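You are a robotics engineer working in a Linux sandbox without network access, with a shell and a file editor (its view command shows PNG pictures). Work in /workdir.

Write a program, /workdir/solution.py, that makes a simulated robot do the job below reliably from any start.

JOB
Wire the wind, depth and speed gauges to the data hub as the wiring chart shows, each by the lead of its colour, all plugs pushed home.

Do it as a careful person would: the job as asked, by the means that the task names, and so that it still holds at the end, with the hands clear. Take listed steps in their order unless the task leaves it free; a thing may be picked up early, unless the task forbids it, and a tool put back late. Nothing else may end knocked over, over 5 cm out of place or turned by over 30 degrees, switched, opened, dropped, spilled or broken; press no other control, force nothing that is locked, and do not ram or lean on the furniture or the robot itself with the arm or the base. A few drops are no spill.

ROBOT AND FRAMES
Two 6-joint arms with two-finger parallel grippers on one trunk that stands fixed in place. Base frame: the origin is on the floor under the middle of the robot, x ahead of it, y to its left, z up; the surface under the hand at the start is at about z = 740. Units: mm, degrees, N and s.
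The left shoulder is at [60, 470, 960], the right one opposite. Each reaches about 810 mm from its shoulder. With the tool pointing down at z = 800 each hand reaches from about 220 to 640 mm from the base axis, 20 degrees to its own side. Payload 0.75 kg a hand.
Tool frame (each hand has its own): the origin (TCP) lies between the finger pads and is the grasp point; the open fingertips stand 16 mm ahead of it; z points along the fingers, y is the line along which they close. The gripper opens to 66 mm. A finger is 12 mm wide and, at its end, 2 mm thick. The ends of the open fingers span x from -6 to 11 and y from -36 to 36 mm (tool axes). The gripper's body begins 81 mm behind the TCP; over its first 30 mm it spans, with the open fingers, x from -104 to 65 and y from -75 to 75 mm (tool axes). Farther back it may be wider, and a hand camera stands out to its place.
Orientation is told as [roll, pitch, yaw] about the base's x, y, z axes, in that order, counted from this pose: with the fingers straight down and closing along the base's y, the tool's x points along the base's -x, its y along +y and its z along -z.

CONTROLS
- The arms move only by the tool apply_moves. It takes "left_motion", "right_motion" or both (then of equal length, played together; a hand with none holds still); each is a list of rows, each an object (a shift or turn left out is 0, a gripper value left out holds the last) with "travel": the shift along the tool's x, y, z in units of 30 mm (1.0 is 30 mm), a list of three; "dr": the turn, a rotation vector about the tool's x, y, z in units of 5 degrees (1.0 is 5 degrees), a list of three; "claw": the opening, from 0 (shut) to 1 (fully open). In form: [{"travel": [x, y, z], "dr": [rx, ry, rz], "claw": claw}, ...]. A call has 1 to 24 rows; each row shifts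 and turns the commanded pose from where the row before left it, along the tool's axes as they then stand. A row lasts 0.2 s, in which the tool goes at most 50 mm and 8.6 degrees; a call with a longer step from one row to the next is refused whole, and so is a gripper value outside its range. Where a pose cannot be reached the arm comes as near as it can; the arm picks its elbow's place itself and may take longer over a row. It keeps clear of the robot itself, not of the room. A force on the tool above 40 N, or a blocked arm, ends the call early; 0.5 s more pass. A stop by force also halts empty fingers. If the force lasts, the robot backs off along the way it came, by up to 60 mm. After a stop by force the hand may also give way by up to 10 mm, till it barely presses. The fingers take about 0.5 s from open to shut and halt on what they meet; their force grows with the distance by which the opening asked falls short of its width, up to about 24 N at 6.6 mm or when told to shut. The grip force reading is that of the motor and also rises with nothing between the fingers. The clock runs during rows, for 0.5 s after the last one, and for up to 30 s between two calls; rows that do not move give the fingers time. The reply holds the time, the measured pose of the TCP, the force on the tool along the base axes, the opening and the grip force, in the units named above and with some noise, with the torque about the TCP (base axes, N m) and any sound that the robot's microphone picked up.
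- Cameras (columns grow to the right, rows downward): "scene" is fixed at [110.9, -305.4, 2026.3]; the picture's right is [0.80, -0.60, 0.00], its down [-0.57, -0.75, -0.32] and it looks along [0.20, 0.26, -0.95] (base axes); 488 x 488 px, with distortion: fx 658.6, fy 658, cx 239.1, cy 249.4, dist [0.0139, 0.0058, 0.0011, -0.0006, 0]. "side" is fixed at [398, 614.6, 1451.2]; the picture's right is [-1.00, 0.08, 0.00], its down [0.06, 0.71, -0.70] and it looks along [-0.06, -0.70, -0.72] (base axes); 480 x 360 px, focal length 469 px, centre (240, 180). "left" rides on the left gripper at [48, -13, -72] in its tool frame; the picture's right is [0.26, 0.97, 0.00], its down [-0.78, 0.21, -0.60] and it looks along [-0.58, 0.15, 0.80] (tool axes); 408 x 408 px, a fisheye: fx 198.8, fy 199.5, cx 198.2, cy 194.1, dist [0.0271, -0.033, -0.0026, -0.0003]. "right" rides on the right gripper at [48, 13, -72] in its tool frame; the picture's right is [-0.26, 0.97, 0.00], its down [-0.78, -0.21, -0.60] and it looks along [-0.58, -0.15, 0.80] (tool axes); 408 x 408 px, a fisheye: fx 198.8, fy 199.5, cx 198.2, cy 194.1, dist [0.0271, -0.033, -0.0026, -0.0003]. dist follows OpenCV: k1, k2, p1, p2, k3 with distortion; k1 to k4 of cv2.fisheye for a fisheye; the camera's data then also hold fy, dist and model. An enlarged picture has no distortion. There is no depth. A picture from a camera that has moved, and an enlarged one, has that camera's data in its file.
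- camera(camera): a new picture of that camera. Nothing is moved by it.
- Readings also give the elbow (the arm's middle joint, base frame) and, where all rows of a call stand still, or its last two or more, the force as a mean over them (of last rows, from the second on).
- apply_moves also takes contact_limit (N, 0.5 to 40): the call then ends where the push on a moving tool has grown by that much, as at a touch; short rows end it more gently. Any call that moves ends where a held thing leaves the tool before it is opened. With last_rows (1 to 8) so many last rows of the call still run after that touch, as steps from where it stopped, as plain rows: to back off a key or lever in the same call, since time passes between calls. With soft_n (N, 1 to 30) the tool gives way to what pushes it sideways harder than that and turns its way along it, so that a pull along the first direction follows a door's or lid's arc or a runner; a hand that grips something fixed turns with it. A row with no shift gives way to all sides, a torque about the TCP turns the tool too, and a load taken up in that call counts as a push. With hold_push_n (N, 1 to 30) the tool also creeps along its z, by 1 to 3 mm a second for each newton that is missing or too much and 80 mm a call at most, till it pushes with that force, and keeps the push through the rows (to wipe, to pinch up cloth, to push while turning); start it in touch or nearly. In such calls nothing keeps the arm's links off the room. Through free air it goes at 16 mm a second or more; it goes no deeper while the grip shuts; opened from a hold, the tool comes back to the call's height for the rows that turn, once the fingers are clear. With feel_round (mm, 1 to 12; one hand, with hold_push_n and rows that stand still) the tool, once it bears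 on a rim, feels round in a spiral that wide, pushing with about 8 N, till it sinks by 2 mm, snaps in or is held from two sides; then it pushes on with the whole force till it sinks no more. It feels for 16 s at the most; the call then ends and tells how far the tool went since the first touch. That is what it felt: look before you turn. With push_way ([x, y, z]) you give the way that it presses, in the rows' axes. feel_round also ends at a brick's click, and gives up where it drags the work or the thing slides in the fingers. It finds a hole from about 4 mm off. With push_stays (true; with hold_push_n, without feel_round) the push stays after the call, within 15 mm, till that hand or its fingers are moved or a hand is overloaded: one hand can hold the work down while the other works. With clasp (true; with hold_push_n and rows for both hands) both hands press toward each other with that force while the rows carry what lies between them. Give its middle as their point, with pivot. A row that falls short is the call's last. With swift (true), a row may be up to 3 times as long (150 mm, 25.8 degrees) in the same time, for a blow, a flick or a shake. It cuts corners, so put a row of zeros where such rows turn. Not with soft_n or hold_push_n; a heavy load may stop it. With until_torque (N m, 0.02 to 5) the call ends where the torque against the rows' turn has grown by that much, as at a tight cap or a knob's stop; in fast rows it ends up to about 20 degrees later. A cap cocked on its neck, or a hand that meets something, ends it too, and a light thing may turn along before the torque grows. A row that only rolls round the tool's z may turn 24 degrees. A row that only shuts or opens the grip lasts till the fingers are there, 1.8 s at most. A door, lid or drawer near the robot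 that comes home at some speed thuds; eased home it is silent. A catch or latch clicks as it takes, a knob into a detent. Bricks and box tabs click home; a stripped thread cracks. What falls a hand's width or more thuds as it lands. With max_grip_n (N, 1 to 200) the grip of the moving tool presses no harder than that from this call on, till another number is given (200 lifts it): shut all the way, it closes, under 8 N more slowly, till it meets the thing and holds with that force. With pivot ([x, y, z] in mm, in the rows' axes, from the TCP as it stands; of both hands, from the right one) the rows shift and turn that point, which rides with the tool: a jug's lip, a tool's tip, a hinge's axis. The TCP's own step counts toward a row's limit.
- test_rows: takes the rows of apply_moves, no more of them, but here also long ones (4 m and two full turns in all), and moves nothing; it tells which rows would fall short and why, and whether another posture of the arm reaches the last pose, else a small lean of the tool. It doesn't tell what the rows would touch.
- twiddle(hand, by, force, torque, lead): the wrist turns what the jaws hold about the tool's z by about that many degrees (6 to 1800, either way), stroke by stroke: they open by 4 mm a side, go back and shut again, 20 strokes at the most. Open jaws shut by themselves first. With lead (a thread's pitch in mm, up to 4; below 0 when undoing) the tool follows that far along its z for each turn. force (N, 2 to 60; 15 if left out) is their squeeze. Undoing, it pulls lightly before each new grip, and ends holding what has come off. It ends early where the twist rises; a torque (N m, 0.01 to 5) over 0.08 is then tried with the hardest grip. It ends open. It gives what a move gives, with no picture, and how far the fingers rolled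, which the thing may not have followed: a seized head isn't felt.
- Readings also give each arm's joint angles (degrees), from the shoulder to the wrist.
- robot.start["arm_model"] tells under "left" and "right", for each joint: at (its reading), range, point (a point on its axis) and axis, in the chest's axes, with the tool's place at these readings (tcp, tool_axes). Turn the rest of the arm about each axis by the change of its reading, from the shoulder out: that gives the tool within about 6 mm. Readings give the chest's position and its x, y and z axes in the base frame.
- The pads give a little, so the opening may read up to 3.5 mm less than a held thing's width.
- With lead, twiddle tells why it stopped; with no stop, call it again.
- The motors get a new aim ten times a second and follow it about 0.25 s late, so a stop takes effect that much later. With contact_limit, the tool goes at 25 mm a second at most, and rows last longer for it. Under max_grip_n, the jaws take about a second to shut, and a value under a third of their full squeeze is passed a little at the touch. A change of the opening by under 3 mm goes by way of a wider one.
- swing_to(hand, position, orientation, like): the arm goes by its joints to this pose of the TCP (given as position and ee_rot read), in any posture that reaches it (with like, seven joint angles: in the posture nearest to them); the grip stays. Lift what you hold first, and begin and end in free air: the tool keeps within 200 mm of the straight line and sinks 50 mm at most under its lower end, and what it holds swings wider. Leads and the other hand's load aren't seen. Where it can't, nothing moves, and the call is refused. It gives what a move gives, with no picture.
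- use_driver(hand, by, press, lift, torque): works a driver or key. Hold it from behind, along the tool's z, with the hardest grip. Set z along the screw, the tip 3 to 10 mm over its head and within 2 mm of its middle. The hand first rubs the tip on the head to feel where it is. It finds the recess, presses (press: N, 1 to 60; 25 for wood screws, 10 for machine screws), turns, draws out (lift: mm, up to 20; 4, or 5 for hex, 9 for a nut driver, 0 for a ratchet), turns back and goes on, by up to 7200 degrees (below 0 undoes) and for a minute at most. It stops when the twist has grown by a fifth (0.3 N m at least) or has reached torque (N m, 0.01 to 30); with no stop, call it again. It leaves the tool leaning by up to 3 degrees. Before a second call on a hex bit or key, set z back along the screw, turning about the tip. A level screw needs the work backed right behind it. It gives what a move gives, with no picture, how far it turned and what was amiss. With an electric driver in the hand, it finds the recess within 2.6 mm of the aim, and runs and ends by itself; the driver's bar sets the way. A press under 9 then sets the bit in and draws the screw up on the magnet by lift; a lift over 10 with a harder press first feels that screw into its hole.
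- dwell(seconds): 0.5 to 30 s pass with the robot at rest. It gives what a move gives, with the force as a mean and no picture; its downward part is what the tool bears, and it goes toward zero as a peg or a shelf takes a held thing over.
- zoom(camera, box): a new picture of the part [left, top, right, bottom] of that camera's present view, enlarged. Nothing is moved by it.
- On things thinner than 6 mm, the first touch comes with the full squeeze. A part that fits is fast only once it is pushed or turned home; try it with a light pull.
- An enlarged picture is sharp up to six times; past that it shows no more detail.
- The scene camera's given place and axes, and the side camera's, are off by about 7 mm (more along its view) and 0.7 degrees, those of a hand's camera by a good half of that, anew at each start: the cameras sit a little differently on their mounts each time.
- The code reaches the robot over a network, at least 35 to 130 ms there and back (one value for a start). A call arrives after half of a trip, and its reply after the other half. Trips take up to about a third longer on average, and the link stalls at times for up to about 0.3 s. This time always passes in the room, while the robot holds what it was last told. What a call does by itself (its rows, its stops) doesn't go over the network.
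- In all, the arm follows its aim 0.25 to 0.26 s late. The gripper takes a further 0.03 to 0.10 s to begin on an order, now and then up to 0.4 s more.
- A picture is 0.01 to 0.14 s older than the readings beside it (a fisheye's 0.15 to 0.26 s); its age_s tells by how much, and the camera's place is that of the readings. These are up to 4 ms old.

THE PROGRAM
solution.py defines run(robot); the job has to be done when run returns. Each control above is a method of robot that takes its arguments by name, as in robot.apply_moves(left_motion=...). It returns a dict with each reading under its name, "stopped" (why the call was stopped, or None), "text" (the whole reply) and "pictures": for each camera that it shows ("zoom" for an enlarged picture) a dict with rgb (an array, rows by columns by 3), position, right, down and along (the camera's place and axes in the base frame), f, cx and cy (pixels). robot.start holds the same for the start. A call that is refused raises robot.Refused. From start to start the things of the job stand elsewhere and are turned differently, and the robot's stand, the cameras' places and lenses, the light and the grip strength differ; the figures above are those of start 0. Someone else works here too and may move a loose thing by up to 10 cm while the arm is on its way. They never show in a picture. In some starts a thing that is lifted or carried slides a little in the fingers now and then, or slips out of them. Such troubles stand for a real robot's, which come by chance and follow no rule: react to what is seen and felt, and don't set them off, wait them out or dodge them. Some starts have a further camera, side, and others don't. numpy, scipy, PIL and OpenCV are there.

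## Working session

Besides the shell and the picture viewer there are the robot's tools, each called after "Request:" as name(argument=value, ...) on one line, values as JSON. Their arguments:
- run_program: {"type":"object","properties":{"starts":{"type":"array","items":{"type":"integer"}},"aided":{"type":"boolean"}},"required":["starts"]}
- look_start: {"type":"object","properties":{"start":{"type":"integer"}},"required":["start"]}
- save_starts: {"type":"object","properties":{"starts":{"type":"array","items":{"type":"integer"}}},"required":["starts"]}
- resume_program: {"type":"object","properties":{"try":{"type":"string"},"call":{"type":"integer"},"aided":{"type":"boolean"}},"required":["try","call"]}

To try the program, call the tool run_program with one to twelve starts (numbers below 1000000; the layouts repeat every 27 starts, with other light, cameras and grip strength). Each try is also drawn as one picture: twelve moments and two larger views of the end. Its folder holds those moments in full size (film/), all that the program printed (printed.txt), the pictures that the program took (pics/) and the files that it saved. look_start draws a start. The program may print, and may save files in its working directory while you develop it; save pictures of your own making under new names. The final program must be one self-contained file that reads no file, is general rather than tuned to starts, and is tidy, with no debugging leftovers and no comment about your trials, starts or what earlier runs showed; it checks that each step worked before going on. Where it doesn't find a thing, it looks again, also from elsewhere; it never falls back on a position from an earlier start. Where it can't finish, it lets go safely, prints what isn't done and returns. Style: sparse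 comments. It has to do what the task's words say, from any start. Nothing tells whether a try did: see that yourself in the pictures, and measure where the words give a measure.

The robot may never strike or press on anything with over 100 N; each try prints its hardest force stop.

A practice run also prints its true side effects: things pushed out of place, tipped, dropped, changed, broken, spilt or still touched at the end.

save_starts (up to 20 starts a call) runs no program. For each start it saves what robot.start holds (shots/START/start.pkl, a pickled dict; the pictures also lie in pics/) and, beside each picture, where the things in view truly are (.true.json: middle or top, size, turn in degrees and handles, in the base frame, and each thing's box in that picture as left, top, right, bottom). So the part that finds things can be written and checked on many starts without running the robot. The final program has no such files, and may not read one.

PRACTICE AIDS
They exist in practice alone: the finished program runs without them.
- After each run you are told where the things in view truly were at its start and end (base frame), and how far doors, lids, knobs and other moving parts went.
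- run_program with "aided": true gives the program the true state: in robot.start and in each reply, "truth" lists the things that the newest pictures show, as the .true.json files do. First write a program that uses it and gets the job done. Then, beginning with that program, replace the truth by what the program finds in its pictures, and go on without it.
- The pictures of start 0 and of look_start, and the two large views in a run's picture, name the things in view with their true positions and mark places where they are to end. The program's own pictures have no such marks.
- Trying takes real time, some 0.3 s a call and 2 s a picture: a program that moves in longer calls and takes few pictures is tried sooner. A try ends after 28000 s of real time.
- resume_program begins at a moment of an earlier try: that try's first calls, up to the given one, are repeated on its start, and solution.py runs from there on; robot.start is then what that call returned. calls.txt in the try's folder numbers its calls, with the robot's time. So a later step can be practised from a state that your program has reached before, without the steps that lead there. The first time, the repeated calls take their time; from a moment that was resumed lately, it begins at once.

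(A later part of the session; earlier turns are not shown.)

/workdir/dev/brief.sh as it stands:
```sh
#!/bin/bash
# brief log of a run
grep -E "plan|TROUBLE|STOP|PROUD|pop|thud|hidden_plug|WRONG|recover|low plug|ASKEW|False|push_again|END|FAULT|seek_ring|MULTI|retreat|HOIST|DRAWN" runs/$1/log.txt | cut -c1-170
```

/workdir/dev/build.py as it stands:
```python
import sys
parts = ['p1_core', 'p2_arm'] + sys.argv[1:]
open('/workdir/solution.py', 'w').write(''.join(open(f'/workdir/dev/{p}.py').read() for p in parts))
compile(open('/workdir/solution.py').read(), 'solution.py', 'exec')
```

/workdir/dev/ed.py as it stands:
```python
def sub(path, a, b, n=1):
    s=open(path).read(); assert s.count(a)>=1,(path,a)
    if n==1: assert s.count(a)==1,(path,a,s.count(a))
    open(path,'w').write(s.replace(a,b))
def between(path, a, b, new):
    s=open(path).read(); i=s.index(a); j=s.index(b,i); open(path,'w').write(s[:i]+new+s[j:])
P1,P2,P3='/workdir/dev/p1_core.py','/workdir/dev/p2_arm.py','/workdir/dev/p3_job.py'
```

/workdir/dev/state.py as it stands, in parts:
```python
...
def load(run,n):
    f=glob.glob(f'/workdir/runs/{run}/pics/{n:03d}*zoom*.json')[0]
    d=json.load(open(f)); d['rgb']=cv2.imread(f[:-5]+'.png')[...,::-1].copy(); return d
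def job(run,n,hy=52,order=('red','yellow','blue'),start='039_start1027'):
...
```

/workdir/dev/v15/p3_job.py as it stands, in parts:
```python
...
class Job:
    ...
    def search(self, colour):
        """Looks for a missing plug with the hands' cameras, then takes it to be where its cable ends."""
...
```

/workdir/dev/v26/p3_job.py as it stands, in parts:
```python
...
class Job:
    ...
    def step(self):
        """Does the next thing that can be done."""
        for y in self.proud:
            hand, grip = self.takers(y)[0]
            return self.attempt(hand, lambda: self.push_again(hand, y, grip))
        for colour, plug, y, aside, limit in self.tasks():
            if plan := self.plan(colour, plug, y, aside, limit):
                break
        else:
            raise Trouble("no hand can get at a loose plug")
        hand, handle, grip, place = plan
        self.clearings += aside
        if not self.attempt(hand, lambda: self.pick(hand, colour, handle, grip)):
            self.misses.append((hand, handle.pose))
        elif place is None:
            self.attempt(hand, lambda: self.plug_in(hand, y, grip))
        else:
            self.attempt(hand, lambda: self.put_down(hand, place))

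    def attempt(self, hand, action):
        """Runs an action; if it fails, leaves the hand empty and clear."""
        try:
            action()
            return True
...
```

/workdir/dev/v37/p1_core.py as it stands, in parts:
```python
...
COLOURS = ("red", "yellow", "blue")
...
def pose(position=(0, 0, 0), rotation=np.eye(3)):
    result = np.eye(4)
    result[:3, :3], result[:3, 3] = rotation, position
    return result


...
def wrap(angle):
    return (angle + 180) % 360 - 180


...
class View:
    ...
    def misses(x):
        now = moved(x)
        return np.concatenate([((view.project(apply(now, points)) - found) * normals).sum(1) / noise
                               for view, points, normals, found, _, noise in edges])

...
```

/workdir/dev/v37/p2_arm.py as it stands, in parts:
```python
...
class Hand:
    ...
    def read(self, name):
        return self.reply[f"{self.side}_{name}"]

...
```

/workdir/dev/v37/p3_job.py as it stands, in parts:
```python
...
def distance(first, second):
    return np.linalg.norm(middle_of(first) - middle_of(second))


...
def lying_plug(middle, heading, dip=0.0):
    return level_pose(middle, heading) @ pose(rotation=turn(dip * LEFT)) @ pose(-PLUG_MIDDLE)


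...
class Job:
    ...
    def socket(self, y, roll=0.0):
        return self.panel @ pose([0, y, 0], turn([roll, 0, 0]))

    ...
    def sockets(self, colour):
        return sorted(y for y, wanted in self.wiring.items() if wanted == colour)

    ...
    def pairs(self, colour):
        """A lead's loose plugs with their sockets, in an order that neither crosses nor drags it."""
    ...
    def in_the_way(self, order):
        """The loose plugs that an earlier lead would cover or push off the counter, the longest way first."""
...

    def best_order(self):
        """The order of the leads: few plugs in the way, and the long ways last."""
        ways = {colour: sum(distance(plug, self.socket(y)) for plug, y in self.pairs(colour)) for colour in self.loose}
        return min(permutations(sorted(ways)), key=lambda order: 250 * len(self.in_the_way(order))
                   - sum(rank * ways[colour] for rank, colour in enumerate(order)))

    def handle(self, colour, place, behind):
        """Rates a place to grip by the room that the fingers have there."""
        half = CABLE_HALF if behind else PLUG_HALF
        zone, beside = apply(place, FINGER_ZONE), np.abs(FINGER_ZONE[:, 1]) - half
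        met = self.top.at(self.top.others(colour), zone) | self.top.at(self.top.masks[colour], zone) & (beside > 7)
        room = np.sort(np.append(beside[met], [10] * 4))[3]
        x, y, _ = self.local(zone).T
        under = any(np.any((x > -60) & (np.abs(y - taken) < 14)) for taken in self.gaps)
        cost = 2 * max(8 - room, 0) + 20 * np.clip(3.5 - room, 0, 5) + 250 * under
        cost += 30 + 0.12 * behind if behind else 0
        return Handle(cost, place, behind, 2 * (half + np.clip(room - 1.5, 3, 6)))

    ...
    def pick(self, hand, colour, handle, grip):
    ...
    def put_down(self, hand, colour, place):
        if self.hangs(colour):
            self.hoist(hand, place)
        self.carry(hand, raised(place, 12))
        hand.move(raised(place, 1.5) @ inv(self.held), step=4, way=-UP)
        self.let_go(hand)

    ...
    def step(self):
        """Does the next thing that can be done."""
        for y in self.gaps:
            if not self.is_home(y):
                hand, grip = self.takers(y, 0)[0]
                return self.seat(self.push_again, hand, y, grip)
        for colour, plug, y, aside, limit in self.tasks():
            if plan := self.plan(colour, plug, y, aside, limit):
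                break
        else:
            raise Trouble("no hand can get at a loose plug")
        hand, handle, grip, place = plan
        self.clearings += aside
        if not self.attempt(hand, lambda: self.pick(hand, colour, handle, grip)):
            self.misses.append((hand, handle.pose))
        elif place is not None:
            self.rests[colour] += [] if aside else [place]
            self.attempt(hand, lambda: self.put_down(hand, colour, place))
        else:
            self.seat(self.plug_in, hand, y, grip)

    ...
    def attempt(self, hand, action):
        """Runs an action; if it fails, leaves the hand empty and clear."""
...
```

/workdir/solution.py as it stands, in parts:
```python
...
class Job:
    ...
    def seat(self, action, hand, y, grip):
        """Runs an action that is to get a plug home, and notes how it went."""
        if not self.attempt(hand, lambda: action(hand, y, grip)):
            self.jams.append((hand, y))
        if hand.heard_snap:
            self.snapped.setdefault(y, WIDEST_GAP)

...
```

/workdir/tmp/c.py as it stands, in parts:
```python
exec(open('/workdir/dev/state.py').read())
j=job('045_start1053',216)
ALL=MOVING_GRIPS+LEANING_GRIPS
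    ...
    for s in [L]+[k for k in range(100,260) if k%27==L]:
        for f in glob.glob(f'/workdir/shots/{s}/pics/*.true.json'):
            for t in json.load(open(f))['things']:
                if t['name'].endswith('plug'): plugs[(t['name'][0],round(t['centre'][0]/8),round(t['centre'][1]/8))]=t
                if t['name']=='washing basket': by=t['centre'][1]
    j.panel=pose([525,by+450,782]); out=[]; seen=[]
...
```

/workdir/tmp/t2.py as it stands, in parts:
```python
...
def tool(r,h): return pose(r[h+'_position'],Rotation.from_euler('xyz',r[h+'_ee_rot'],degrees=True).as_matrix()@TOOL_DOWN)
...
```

View /workdir/tmp/s.png

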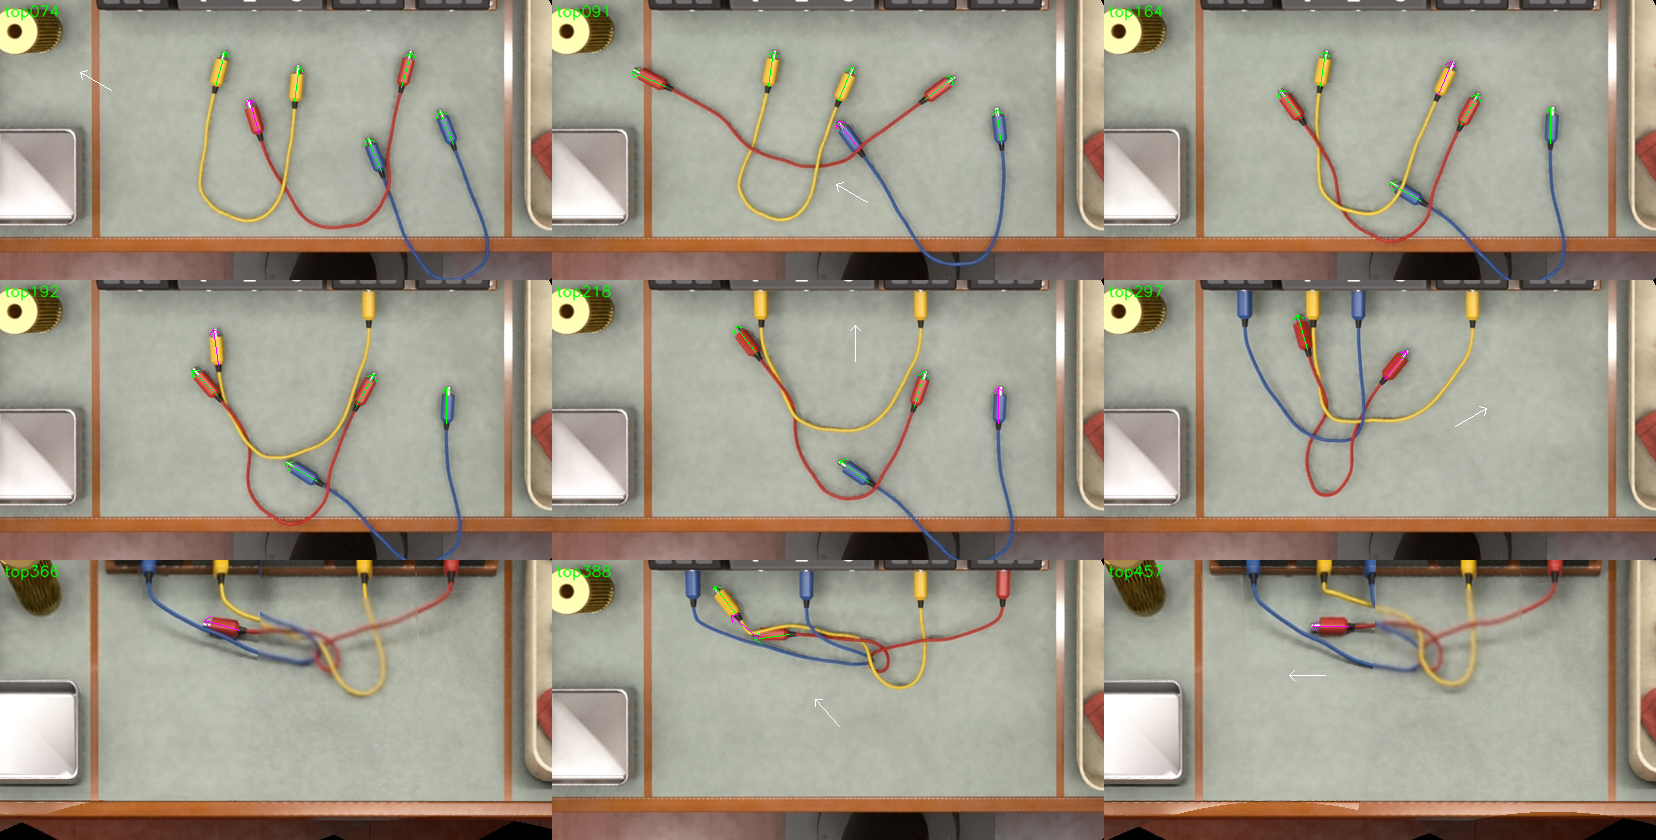

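```bash
cd /workdir && python3 - <<'E'
import glob,re,numpy as np
n=0; tot=0
P=r'\((-?\d+),(-?\d+) h(-?\d+)\)'
def plugs(l,c):
    s=re.search(c[0]+r':((?:\(-?\d+,-?\d+ h-?\d+\))+)',l)
    return [tuple(map(int,p)) for p in re.findall(P,s[1])] if s else []
for f in sorted(glob.glob('runs/0[34]*/log.txt')):
    if int(f.split('/')[1][:3]) in range(41,45) or int(f.split('/')[1][:3])<34: continue
    L=open(f).read().split('\n'); n+=1
    stock=''; pend=None
    for l in L:
        if 'take_stock' in l:
            stock=l
            if pend: print(f[5:18],pend[1],'=>',plugs(l,pend[0])); pend=None
        m=re.search(r'plan (\w+) '+P+r' -> (\S+):(.*)RELAY to '+P,l)
        if m:
            ps=plugs(stock,m[1])
            if len(ps)==2:
                tot+=1
                me=tuple(map(int,m.groups()[1:4])); o=[p for p in ps if p!=me][0]; to=tuple(map(int,m.groups()[6:9]))
                d=np.hypot(to[0]-o[0],to[1]-o[1])
                if d>290: pend=(m[1],f"{m[1]} {me} {'A' if 'ASIDE' in l else 'R'} to {to} partner {o} d {d:.0f}")
print(n,tot)
E
```

```text
035_start1002 blue (-115, -199, 23) A to (-240, -10, 76) partner (-75, -286, 23) d 322 => [(-234, -26, 76), (-74, -284, -7)]
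035_start1002 yellow (-94, 98, 16) R to (-70, -115, -29) partner (-115, 191, 16) d 309 => [(-112, 191, 53), (-62, -111, -29)]
035_start1003 yellow (-110, 86, -15) R to (-110, -160, -45) partner (-79, 177, -15) d 338 => [(-79, 177, -15), (-109, 89, -15)]
035_start1005 yellow (-110, 115, -30) R to (-110, -160, -45) partner (-59, 196, -30) d 360 => [(-71, 165, 53), (-108, -159, -45)]
035_start1006 blue (-128, -224, -15) A to (-190, -265, -45) partner (-219, 29, 60) d 295 => [(-190, -260, -38), (-217, 29, 60)]
035_start1009 blue (-126, -162, 7) A to (-250, 155, 75) partner (-109, -258, 7) d 436 => [(-248, 155, 82), (-136, -190, -53)]
035_start1009 blue (-136, -190, -53) A to (-190, -265, -60) partner (-248, 155, 82) d 424 => [(-240, 126, 82), (-196, -250, -60)]
035_start1010 red (-136, 6, 22) A to (-90, 200, 60) partner (-70, -187, -15) d 388 => [(-86, 201, 60), (-99, -156, -60)]
035_start1010 red (-111, 85, 37) A to (-110, 200, 60) partner (-131, -148, -30) d 349 => [(-104, 201, 60), (-129, -141, -53)]
035_start1011 blue (-187, -121, -22) A to (-70, 185, 15) partner (-162, -224, -30) d 419 => [(-174, -132, -75), (-79, 179, 15)]
035_start1011 blue (-174, -132, -75) A to (-230, -115, -75) partner (-79, 179, 15) d 331 => [(-226, -116, -75), (-80, 178, 23)]
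036_start1012 blue (-164, -167, -37) A to (-210, 155, 60) partner (-227, -154, -90) d 309 => [(-221, 150, 45)]
036_start1013 blue (-174, -150, 23) A to (-210, 50, 30) partner (-136, -239, 23) d 298 => [(-136, -232, -30), (-207, 42, 45)]
036_start1013 blue (-136, -232, -30) A to (-190, -265, -45) partner (-207, 42, 45) d 307 => [(-186, -269, -45), (-206, 41, 60)]
036_start1014 blue (-120, -170, -15) A to (-230, 155, 60) partner (-140, -265, -15) d 430 => [(-160, -204, -45), (-228, 142, 68)]
036_start1014 blue (-160, -204, -45) A to (-190, -265, -60) partner (-228, 142, 68) d 409 => [(-184, -268, -60), (-227, 116, 83)]
036_start1015 blue (-58, -198, -30) A to (-220, 35, -30) partner (-111, -277, -30) d 330 => [(-213, 26, -15), (-194, -154, -30)]
036_start1016 blue (-98, -162, -30) A to (-210, 155, 60) partner (-145, -246, -30) d 406 => [(-145, -246, -30), (-98, -158, -23)]
036_start1016 blue (-98, -158, -23) A to (-210, 155, 60) partner (-145, -246, -30) d 406 => [(-212, 150, 67), (-160, -184, -53)]
036_start1016 blue (-160, -184, -53) A to (-230, -160, -75) partner (-212, 150, 67) d 311 => [(-211, 149, 52), (-229, -156, -60)]
036_start1016 yellow (-48, 108, 37) R to (-100, -130, -30) partner (-106, 182, 37) d 312 => [(-106, 181, 52), (-101, -126, -30)]
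036_start1018 blue (-155, -76, -7) A to (-110, 170, 30) partner (-168, -170, -7) d 345 => [(-146, -53, 0), (-168, -170, -7)]
036_start1018 blue (-146, -53, 0) A to (-100, 170, 30) partner (-168, -170, -7) d 347 => [(-101, 171, 38), (-208, -154, -60)]
036_start1018 blue (-208, -154, -60) A to (-230, -130, -60) partner (-101, 171, 38) d 327 => [(-101, 171, 38), (-228, -122, -67)]
036_start1021 blue (-107, -162, 8) A to (-190, -265, -44) partner (-218, 34, 61) d 300 => [(-189, -264, -44), (-218, 35, 61)]
036_start1023 blue (-151, -176, 8) A to (-230, 5, 61) partner (-137, -272, 8) d 292 => [(-136, -269, -22), (-226, 0, 61)]
036_start1023 yellow (-114, 85, -7) R to (-80, -130, -44) partner (-95, 179, -7) d 309 => [(-79, -124, -44), (-91, 176, 38)]
038_start1012 blue (-266, 174, 68) A to (-250, 185, 75) partner (-245, -125, -60) d 310 => [(-249, 182, 68), (-245, -125, -60)]
039_start1024 blue (-125, -178, 1) A to (-230, 20, 61) partner (-126, -274, 1) d 312 => [(-234, 10, 61), (-125, -271, -22)]
039_start1025 yellow (-156, -40, 15) A to (-220, -235, -45) partner (-176, 54, 15) d 292 => [(-174, 51, 30), (-213, -235, -52)]
039_start1029 blue (-112, -198, 23) A to (-240, -10, 75) partner (-74, -285, 23) d 321 => [(-71, -281, -7), (-232, -11, 75)]
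039_start1029 yellow (-92, 99, 15) R to (-80, -115, -30) partner (-115, 192, 15) d 309 => [(-111, 191, 45), (-79, -111, -30)]
039_start1032 yellow (-110, 115, -30) R to (-110, -160, -45) partner (-60, 198, -30) d 361 => [(-69, 174, 60), (-110, -158, -52)]
039_start1033 blue (-131, -225, -15) A to (-190, -265, -45) partner (-220, 29, 60) d 296 => [(-220, 29, 68), (-192, -264, -37)]
039_start1033 yellow (-104, 109, -15) R to (-70, -115, -45) partner (-82, 202, -15) d 317 => [(-79, 201, 45), (-75, -110, -45)]
039_start1039 blue (-50, -139, -38) A to (-200, 170, 75) partner (-111, -214, -38) d 394 => [(-196, 169, 75), (-116, -182, -60)]
039_start1039 blue (-116, -182, -60) A to (-230, -175, -75) partner (-196, 169, 75) d 346 => [(-196, 169, 75), (-116, -182, -60)]
039_start1039 blue (-116, -182, -60) A to (-230, -175, -75) partner (-196, 169, 75) d 346 => [(-196, 169, 75), (-116, -182, -60)]
039_start1039 blue (-116, -182, -60) A to (-230, -175, -75) partner (-196, 169, 75) d 346 => [(-194, 168, 67), (-222, -171, -68)]
046_start1083 blue (-115, -199, 22) A to (-240, -10, 75) partner (-75, -286, 22) d 322 => [(-231, -14, 75), (-75, -284, -8)]
046_start1086 yellow (-110, 115, -29) R to (-220, -145, -74) partner (-59, 196, -29) d 377 => [(-214, -142, -74), (-73, 179, 46)]
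046_start1087 blue (-128, -224, -7) A to (-190, -265, -44) partner (-223, 28, 61) d 295 => [(-221, 26, 61), (-189, -264, -37)]
046_start1093 blue (-51, -139, -37) A to (-180, 185, 75) partner (-112, -214, -37) d 405 => [(-175, 184, 75), (-119, -176, -60)]
046_start1093 blue (-119, -176, -60) A to (-230, -175, -75) partner (-175, 184, 75) d 363 => [(-174, 183, 75), (-225, -169, -75)]
046_start1097 yellow (-49, 107, 37) R to (-100, -145, -30) partner (-107, 184, 37) d 329 => [(-99, -143, -38), (-95, 179, 52)]
047_start1090 blue (-122, -162, 7) A to (-240, 140, 60) partner (-105, -256, 15) d 418 => [(-138, -191, -45), (-233, 145, 67)]
047_start1090 blue (-138, -191, -45) A to (-190, -265, -60) partner (-233, 145, 67) d 412 => [(-141, -206, -38), (-228, 120, 75)]
047_start1090 blue (-141, -206, -38) A to (-190, -265, -60) partner (-228, 120, 75) d 387 => [(-191, -252, -60), (-228, 119, 75)]
047_start1091 red (-136, 5, 16) A to (-90, 200, 61) partner (-78, -182, -14) d 382 => [(-86, 199, 68), (-99, -156, -52)]
047_start1092 blue (-202, -99, -8) A to (-70, 185, 15) partner (-161, -224, -23) d 419 => [(-180, -65, 7), (-162, -224, -23)]
047_start1092 blue (-180, -65, 7) A to (-110, 200, 30) partner (-189, -269, -23) d 476 => [(-116, 189, 30), (-202, -141, -75)]
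047_start1092 blue (-202, -141, -75) A to (-230, -115, -75) partner (-116, 189, 30) d 325 => [(-116, 189, 37), (-214, -115, -68)]
047_start1094 blue (-175, -150, 22) A to (-70, 125, 45) partner (-138, -238, 22) d 369 => [(-71, 126, 45), (-129, -223, -75)]
047_start1094 blue (-129, -223, -75) A to (-230, -145, -90) partner (-71, 126, 45) d 314 => [(-225, -146, -90), (-55, 96, 22)]
047_start1094 yellow (-199, -36, -98) R to (-120, -130, -75) partner (-110, 179, 30) d 309 => [(-99, 157, 15), (-168, -73, -53)]
047_start1095 blue (-121, -171, -15) A to (-220, 155, 60) partner (-141, -265, -15) d 427 => [(-123, -145, -8), (-141, -265, -15)]
047_start1095 blue (-123, -145, -8) A to (-220, 155, 60) partner (-141, -265, -15) d 427 => [(-219, 140, 67), (-160, -204, -53)]
047_start1095 blue (-160, -204, -53) A to (-190, -265, -60) partner (-219, 140, 67) d 406 => [(-221, 120, 82), (-189, -265, -68)]
047_start1096 blue (-60, -199, -37) A to (-240, 35, 75) partner (-112, -278, -37) d 338 => [(-237, 22, 75), (-112, -278, -30)]
047_start1099 blue (-155, -75, -8) A to (-110, 170, 29) partner (-169, -169, -8) d 344 => [(-110, 171, 37), (-209, -154, -61)]
62 256
```

```bash
cd /workdir && bash dev/brief.sh 035_start1010 | grep -v "plan NONE\|recover\|put_down TR\|plug_in TR\|ASKEW"; python3 - <<'E'
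import glob,re,collections
by=collections.defaultdict(list)
for f in sorted(glob.glob('runs/0[34]*/log.txt')):
    r=int(f.split('/')[1][:3])
    if r in range(41,45) or r<35: continue
    s=int(re.search(r'start(\d+)',f)[1]); T=open(f).read()
    plans=[l for l in T.split('\n') if ' plan ' in l and 'NONE' not in l]
    order=''.join(dict.fromkeys(re.search(r'plan (\w)',l)[1] for l in plans if 'RELAY' not in l))
    tr=len(re.findall('FAULT drop|left the tool.*\n.*TROUBLE',T))
    cost=[int(c) for c in re.findall(r'cost (\d+)','\n'.join(plans))]
    by[s%27].append(f"{s}:{order} n{len(plans)} a{sum('ASIDE' in l for l in plans)} d{tr} c{max(cost,default=0)}")
for k in sorted(by): print(k,' | '.join(by[k]))
E
```

```text
[ 38   50] plan red (-115,-89 h15) -> -237.5: right pitch 15 ASIDE RELAY to (-70,-190 h-15)
[ 78  112] plan red (-136,6 h22) -> -55.0: left pitch 15 ASIDE RELAY to (-90,200 h60)
[117  172] plan blue (-156,-40 h37) -> 137.5: right pitch 15 ASIDE CABLE41 cost 35 open 16 RELAY to (-253,-109 h35)
[156  234] plan red (-111,85 h37) -> -55.0: left pitch 15 ASIDE RELAY to (-110,200 h60)
[195  292] plan blue (-196,-28 h45) -> 137.5: right pitch 15 ASIDE CABLE41 cost 35 open 16 RELAY to (-269,-99 h44)
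[234  353] plan yellow (-98,-38 h-15) -> -137.5: left pitch 25 RELAY to (-80,-130 h-45)
[275  414] plan yellow (-83,-124 h-38) -> -137.5: right pitch 25 roll 0
[301  460] plan yellow (-69,55 h15) -> 55.0: left pitch 25 roll 0
[328  506] plan blue (-146,-236 h-8) -> 0.0: right pitch 15 RELAY to (-70,-55 h-0)
[346  541] plan blue (-236,-42 h67) -> 137.5: left pitch 25 roll 0
[373  586] plan blue (-41,-44 h7) -> 0.0: left pitch 25 roll 0
[401  633] plan red (-143,-86 h-83) -> -237.5: left pitch 15 cost 20 open 22 RELAY to (-160,-115 h-75)
[421  666] plan red (-151,-98 h-90) -> -237.5: right pitch 16 roll 0
[452  714] plan red (-73,76 h30) -> -55.0: right pitch 0 CABLE191 cost 53 open 16 RELAY to (-90,-261 h87)
[460  729] pick TROUBLE the fingers closed to 0.7 mm
[467  740] plan red (-76,79 h37) -> -55.0: left pitch 25 cost 2 open 27 roll -10
[493  781] enter False [0. 0.] [-0.5 -4.6  0.2]
[510  808] END
0 1026:ryb n10 a1 d0 c35 | 1080:ryb n9 a2 d0 c36 | 1107:ryb n12 a1 d3 c0
1 1000:ryb n10 a2 d0 c0 | 1027:ryb n10 a2 d0 c0 | 1081:ryb n10 a2 d0 c0 | 1108:ryb n13 a2 d3 c0
2 1001:ryb n10 a2 d0 c20 | 1028:ryb n11 a2 d0 c35 | 1082:ryb n10 a2 d0 c0
3 1002:ryb n9 a1 d0 c0 | 1029:ryb n9 a1 d0 c0 | 1083:ryb n10 a1 d0 c0
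4 1003:ryb n13 a2 d1 c37 | 1030:ryb n13 a2 d0 c37 | 1084:ryb n13 a3 d2 c4
5 1004:ryb n10 a2 d0 c0 | 1031:ryb n11 a2 d1 c0 | 1085:ryb n10 a2 d0 c0
6 1005:ryb n11 a2 d0 c0 | 1032:ryb n12 a2 d0 c37 | 1086:ryb n12 a3 d0 c35
7 1006:ryb n10 a2 d0 c0 | 1033:ryb n10 a2 d0 c0 | 1087:ryb n10 a2 d0 c0
8 1007:ryb n10 a3 d0 c35 | 1034:ryb n11 a3 d1 c35 | 1088:ryb n13 a3 d3 c35
9 1008:ryb n9 a1 d0 c0 | 1089:ryb n9 a1 d0 c0
10 1009:ryb n8 a2 d0 c0 | 1090:ryb n11 a3 d3 c0
11 1010:ybr n15 a5 d0 c53 | 1091:ybr n22 a5 d4 c270
12 1011:ryb n10 a3 d0 c0 | 1092:ryb n14 a5 d4 c8
13 1012:ry n7 a2 d0 c0 | 1012:bry n44 a0 d0 c121 | 1012:ryb n10 a3 d0 c20 | 1039:ryb n10 a4 d0 c0 | 1093:ryb n8 a2 d0 c0
14 1013:ryb n11 a3 d0 c36 | 1094:ryb n12 a2 d3 c35
15 1014:ryb n8 a2 d0 c0 | 1095:ryb n12 a3 d3 c6
16 1015:ryb n12 a2 d1 c0 | 1096:ryb n13 a1 d3 c49
17 1016:ryb n11 a3 d1 c0 | 1097:ryb n11 a2 d0 c0
18 1017:ryb n10 a2 d0 c0 | 1098:ryb n13 a2 d3 c0
19 1018:ryb n11 a3 d2 c0 | 1099:ryb n14 a3 d3 c35
20 1019:ryb n9 a1 d0 c0 | 1100:ryb n13 a2 d5 c0
21 1020:ryb n11 a3 d0 c35
22 1021:ryb n11 a3 d0 c35
23 1022:ryb n10 a2 d0 c0
24 1023:ryb n9 a1 d0 c0 | 1104:ryb n9 a1 d0 c0
25 1024:ryb n9 a1 d0 c0
26 1025:ryb n10 a2 d0 c40
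```

```bash
cd /workdir && cat > tmp/d.py <<'E'
exec(open('/workdir/dev/state.py').read())
j=job('045_start1053',216); j.gaps={}
def layout(L):
    plugs=[]; by=None
    for s in [L]+[k for k in range(100,260) if k%27==L]:
        for f in glob.glob(f'/workdir/shots/{s}/pics/*.true.json'):
            for t in json.load(open(f))['things']:
                if t['name'].endswith('plug') and not any(np.linalg.norm(np.subtract(t['centre'],c['centre']))<12 for c in plugs): plugs.append(t)
                if t['name']=='washing basket': by=t['centre'][1]
    j.panel=pose([525,by+450,782])
    j.loose={c:[lying_plug(np.array(t['centre'],float),wrap(t['yaw']+90)) for t in plugs if t['name'].startswith(c)] for c in COLOURS}
if __name__=='s' or True:
  for L in range(27):
    layout(L)
    ways = {colour: sum(distance(plug, j.socket(y)) for plug, y in j.pairs(colour)) for colour in j.loose}
    rows=sorted((250*len(j.in_the_way(o))-sum(r*ways[c] for r,c in enumerate(o)),''.join(c[0] for c in o),len(j.in_the_way(o))) for o in permutations(sorted(ways)))
    print(L,' '.join(f"{o}:{c-rows[0][0]:.0f}({n})" for c,o,n in rows[:4]),{c[0]:round(w) for c,w in ways.items()})
E
python3 tmp/d.py
```

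```text
0 ryb:0(1) rby:489(2) yrb:597(3) ybr:682(2) {'r': 322, 'y': 418, 'b': 657}
1 ryb:0(2) ybr:357(2) yrb:531(4) rby:795(4) {'r': 288, 'y': 319, 'b': 615}
2 ryb:0(2) bry:376(2) ybr:579(3) yrb:594(4) {'r': 261, 'y': 355, 'b': 496}
3 ryb:0(1) rby:469(2) bry:653(1) yrb:716(3) {'r': 205, 'y': 421, 'b': 640}
4 ryb:0(2) bry:420(2) rby:429(3) ybr:551(3) {'r': 325, 'y': 386, 'b': 566}
5 ryb:0(2) bry:540(2) yrb:630(4) rby:705(4) {'r': 228, 'y': 358, 'b': 563}
6 ryb:0(2) bry:367(2) rby:397(3) ybr:542(3) {'r': 351, 'y': 423, 'b': 570}
7 ryb:0(2) bry:348(2) rby:366(3) ybr:598(3) {'r': 316, 'y': 432, 'b': 548}
8 ryb:0(2) ybr:60(2) yrb:112(3) rby:836(4) {'r': 443, 'y': 305, 'b': 641}
9 ryb:0(1) yrb:611(3) ybr:713(2) rby:741(3) {'r': 270, 'y': 381, 'b': 622}
10 ryb:0(2) yrb:581(4) ybr:645(3) rby:734(4) {'r': 276, 'y': 357, 'b': 590}
11 ybr:0(2) ryb:96(3) yrb:219(4) byr:658(3) {'r': 320, 'y': 193, 'b': 601}
12 ryb:0(2) yrb:554(4) ybr:569(3) rby:711(4) {'r': 308, 'y': 362, 'b': 573}
13 ryb:0(2) bry:353(2) rby:381(3) ybr:563(3) {'r': 295, 'y': 386, 'b': 517}
14 ryb:0(2) ybr:373(2) rby:458(3) bry:498(2) {'r': 306, 'y': 388, 'b': 596}
15 ryb:0(2) ybr:582(2) yrb:668(4) rby:747(4) {'r': 204, 'y': 372, 'b': 619}
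16 ryb:0(1) rby:480(2) yrb:585(3) ybr:651(2) {'r': 318, 'y': 403, 'b': 634}
17 ryb:0(2) rby:431(3) bry:456(2) yrb:595(4) {'r': 317, 'y': 412, 'b': 592}
18 ryb:0(2) rby:402(3) bry:414(2) yrb:609(4) {'r': 299, 'y': 408, 'b': 560}
19 ryb:0(2) ybr:521(3) yrb:530(4) bry:702(3) {'r': 243, 'y': 273, 'b': 484}
20 ryb:0(1) rby:483(2) yrb:609(3) ybr:701(2) {'r': 309, 'y': 418, 'b': 651}
21 ryb:0(2) ybr:402(2) rby:446(3) bry:495(2) {'r': 284, 'y': 388, 'b': 583}
22 ryb:0(2) bry:141(2) rby:246(3) byr:541(3) {'r': 274, 'y': 424, 'b': 420}
23 ryb:0(2) rby:378(3) bry:443(2) yrb:686(4) {'r': 215, 'y': 402, 'b': 530}
24 ryb:0(1) rby:495(2) yrb:639(3) ybr:772(2) {'r': 257, 'y': 395, 'b': 641}
25 ryb:0(1) yrb:565(3) ybr:629(2) rby:749(3) {'r': 316, 'y': 381, 'b': 629}
26 ryb:0(2) yrb:271(3) ybr:340(2) rby:549(3) {'r': 314, 'y': 335, 'b': 634}
```

```bash
cd /workdir && python3 - <<'E'
import sys; sys.path.insert(0,'dev')
from ed import *
between(P3,'    def best_order(self):','    def handle(self, colour','''    def best_order(self):
        """The order of the leads: few plugs in the way, little to and fro along the panel, and the long ways last."""
        ways = {colour: sum(distance(plug, self.socket(y)) for plug, y in self.pairs(colour)) for colour in self.loose}

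        def cost(order):
            to_and_fro = np.abs(np.diff([np.mean(self.sockets(colour)) for colour in order])).sum()
            waiting = sum(rank * ways[colour] for rank, colour in enumerate(order))
            return 250 * len(self.in_the_way(order)) + 3 * to_and_fro - waiting

        return min(permutations(sorted(ways)), key=cost)

''')
sub(P3,'''        self.clearings += aside
        if not self.attempt(hand, lambda: self.pick(hand, colour, handle, grip)):
            self.misses.append((hand, handle.pose))
        elif place is not None:
            self.rests[colour] += [] if aside else [place]
            self.attempt(hand, lambda: self.put_down(hand, colour, place))
''','''        if not self.attempt(hand, lambda: self.pick(hand, colour, handle, grip)):
            self.misses.append((hand, handle.pose))
        elif place is not None:
            if self.attempt(hand, lambda: self.put_down(hand, colour, place)):
                self.clearings += aside
                self.rests[colour] += [] if aside else [place]
''')
E
sed -i 's/^    ways = .*$/    print(L, j.best_order()); continue/' tmp/d.py; python3 tmp/d.py | awk '{print $2,$3,$4}' | sort | uniq -c
```

```text
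     27 ('red', 'yellow', 'blue')
```

```bash
cd /workdir && python3 - <<'E'
import sys; sys.path.insert(0,'dev')
from ed import *
sub(P3,'''        elif place is not None:
            if self.attempt(hand, lambda: self.put_down(hand, colour, place)):
                self.clearings += aside
                self.rests[colour] += [] if aside else [place]
        else:
            self.seat(self.plug_in, hand, y, grip)
''','''        elif place is None:
            self.seat(self.plug_in, hand, y, grip)
        elif not self.attempt(hand, lambda: self.put_down(hand, colour, place)):
            self.misses.append((hand, handle.pose))
        elif aside:
            self.clearings += 1
        else:
            self.rests[colour].append(place)
''')
E
python3 dev/build.py p3_job wrap wrap2 drops && python3 -m py_compile solution.py; python3 -c "print([(s,s%27) for s in (1064,1118,1145,1101,1102,1103,1105,1106,1065,1066,1115,1113)])"
```

```text
[(1064, 11), (1118, 11), (1145, 11), (1101, 21), (1102, 22), (1103, 23), (1105, 25), (1106, 26), (1065, 12), (1066, 13), (1115, 8), (1113, 6)]
```

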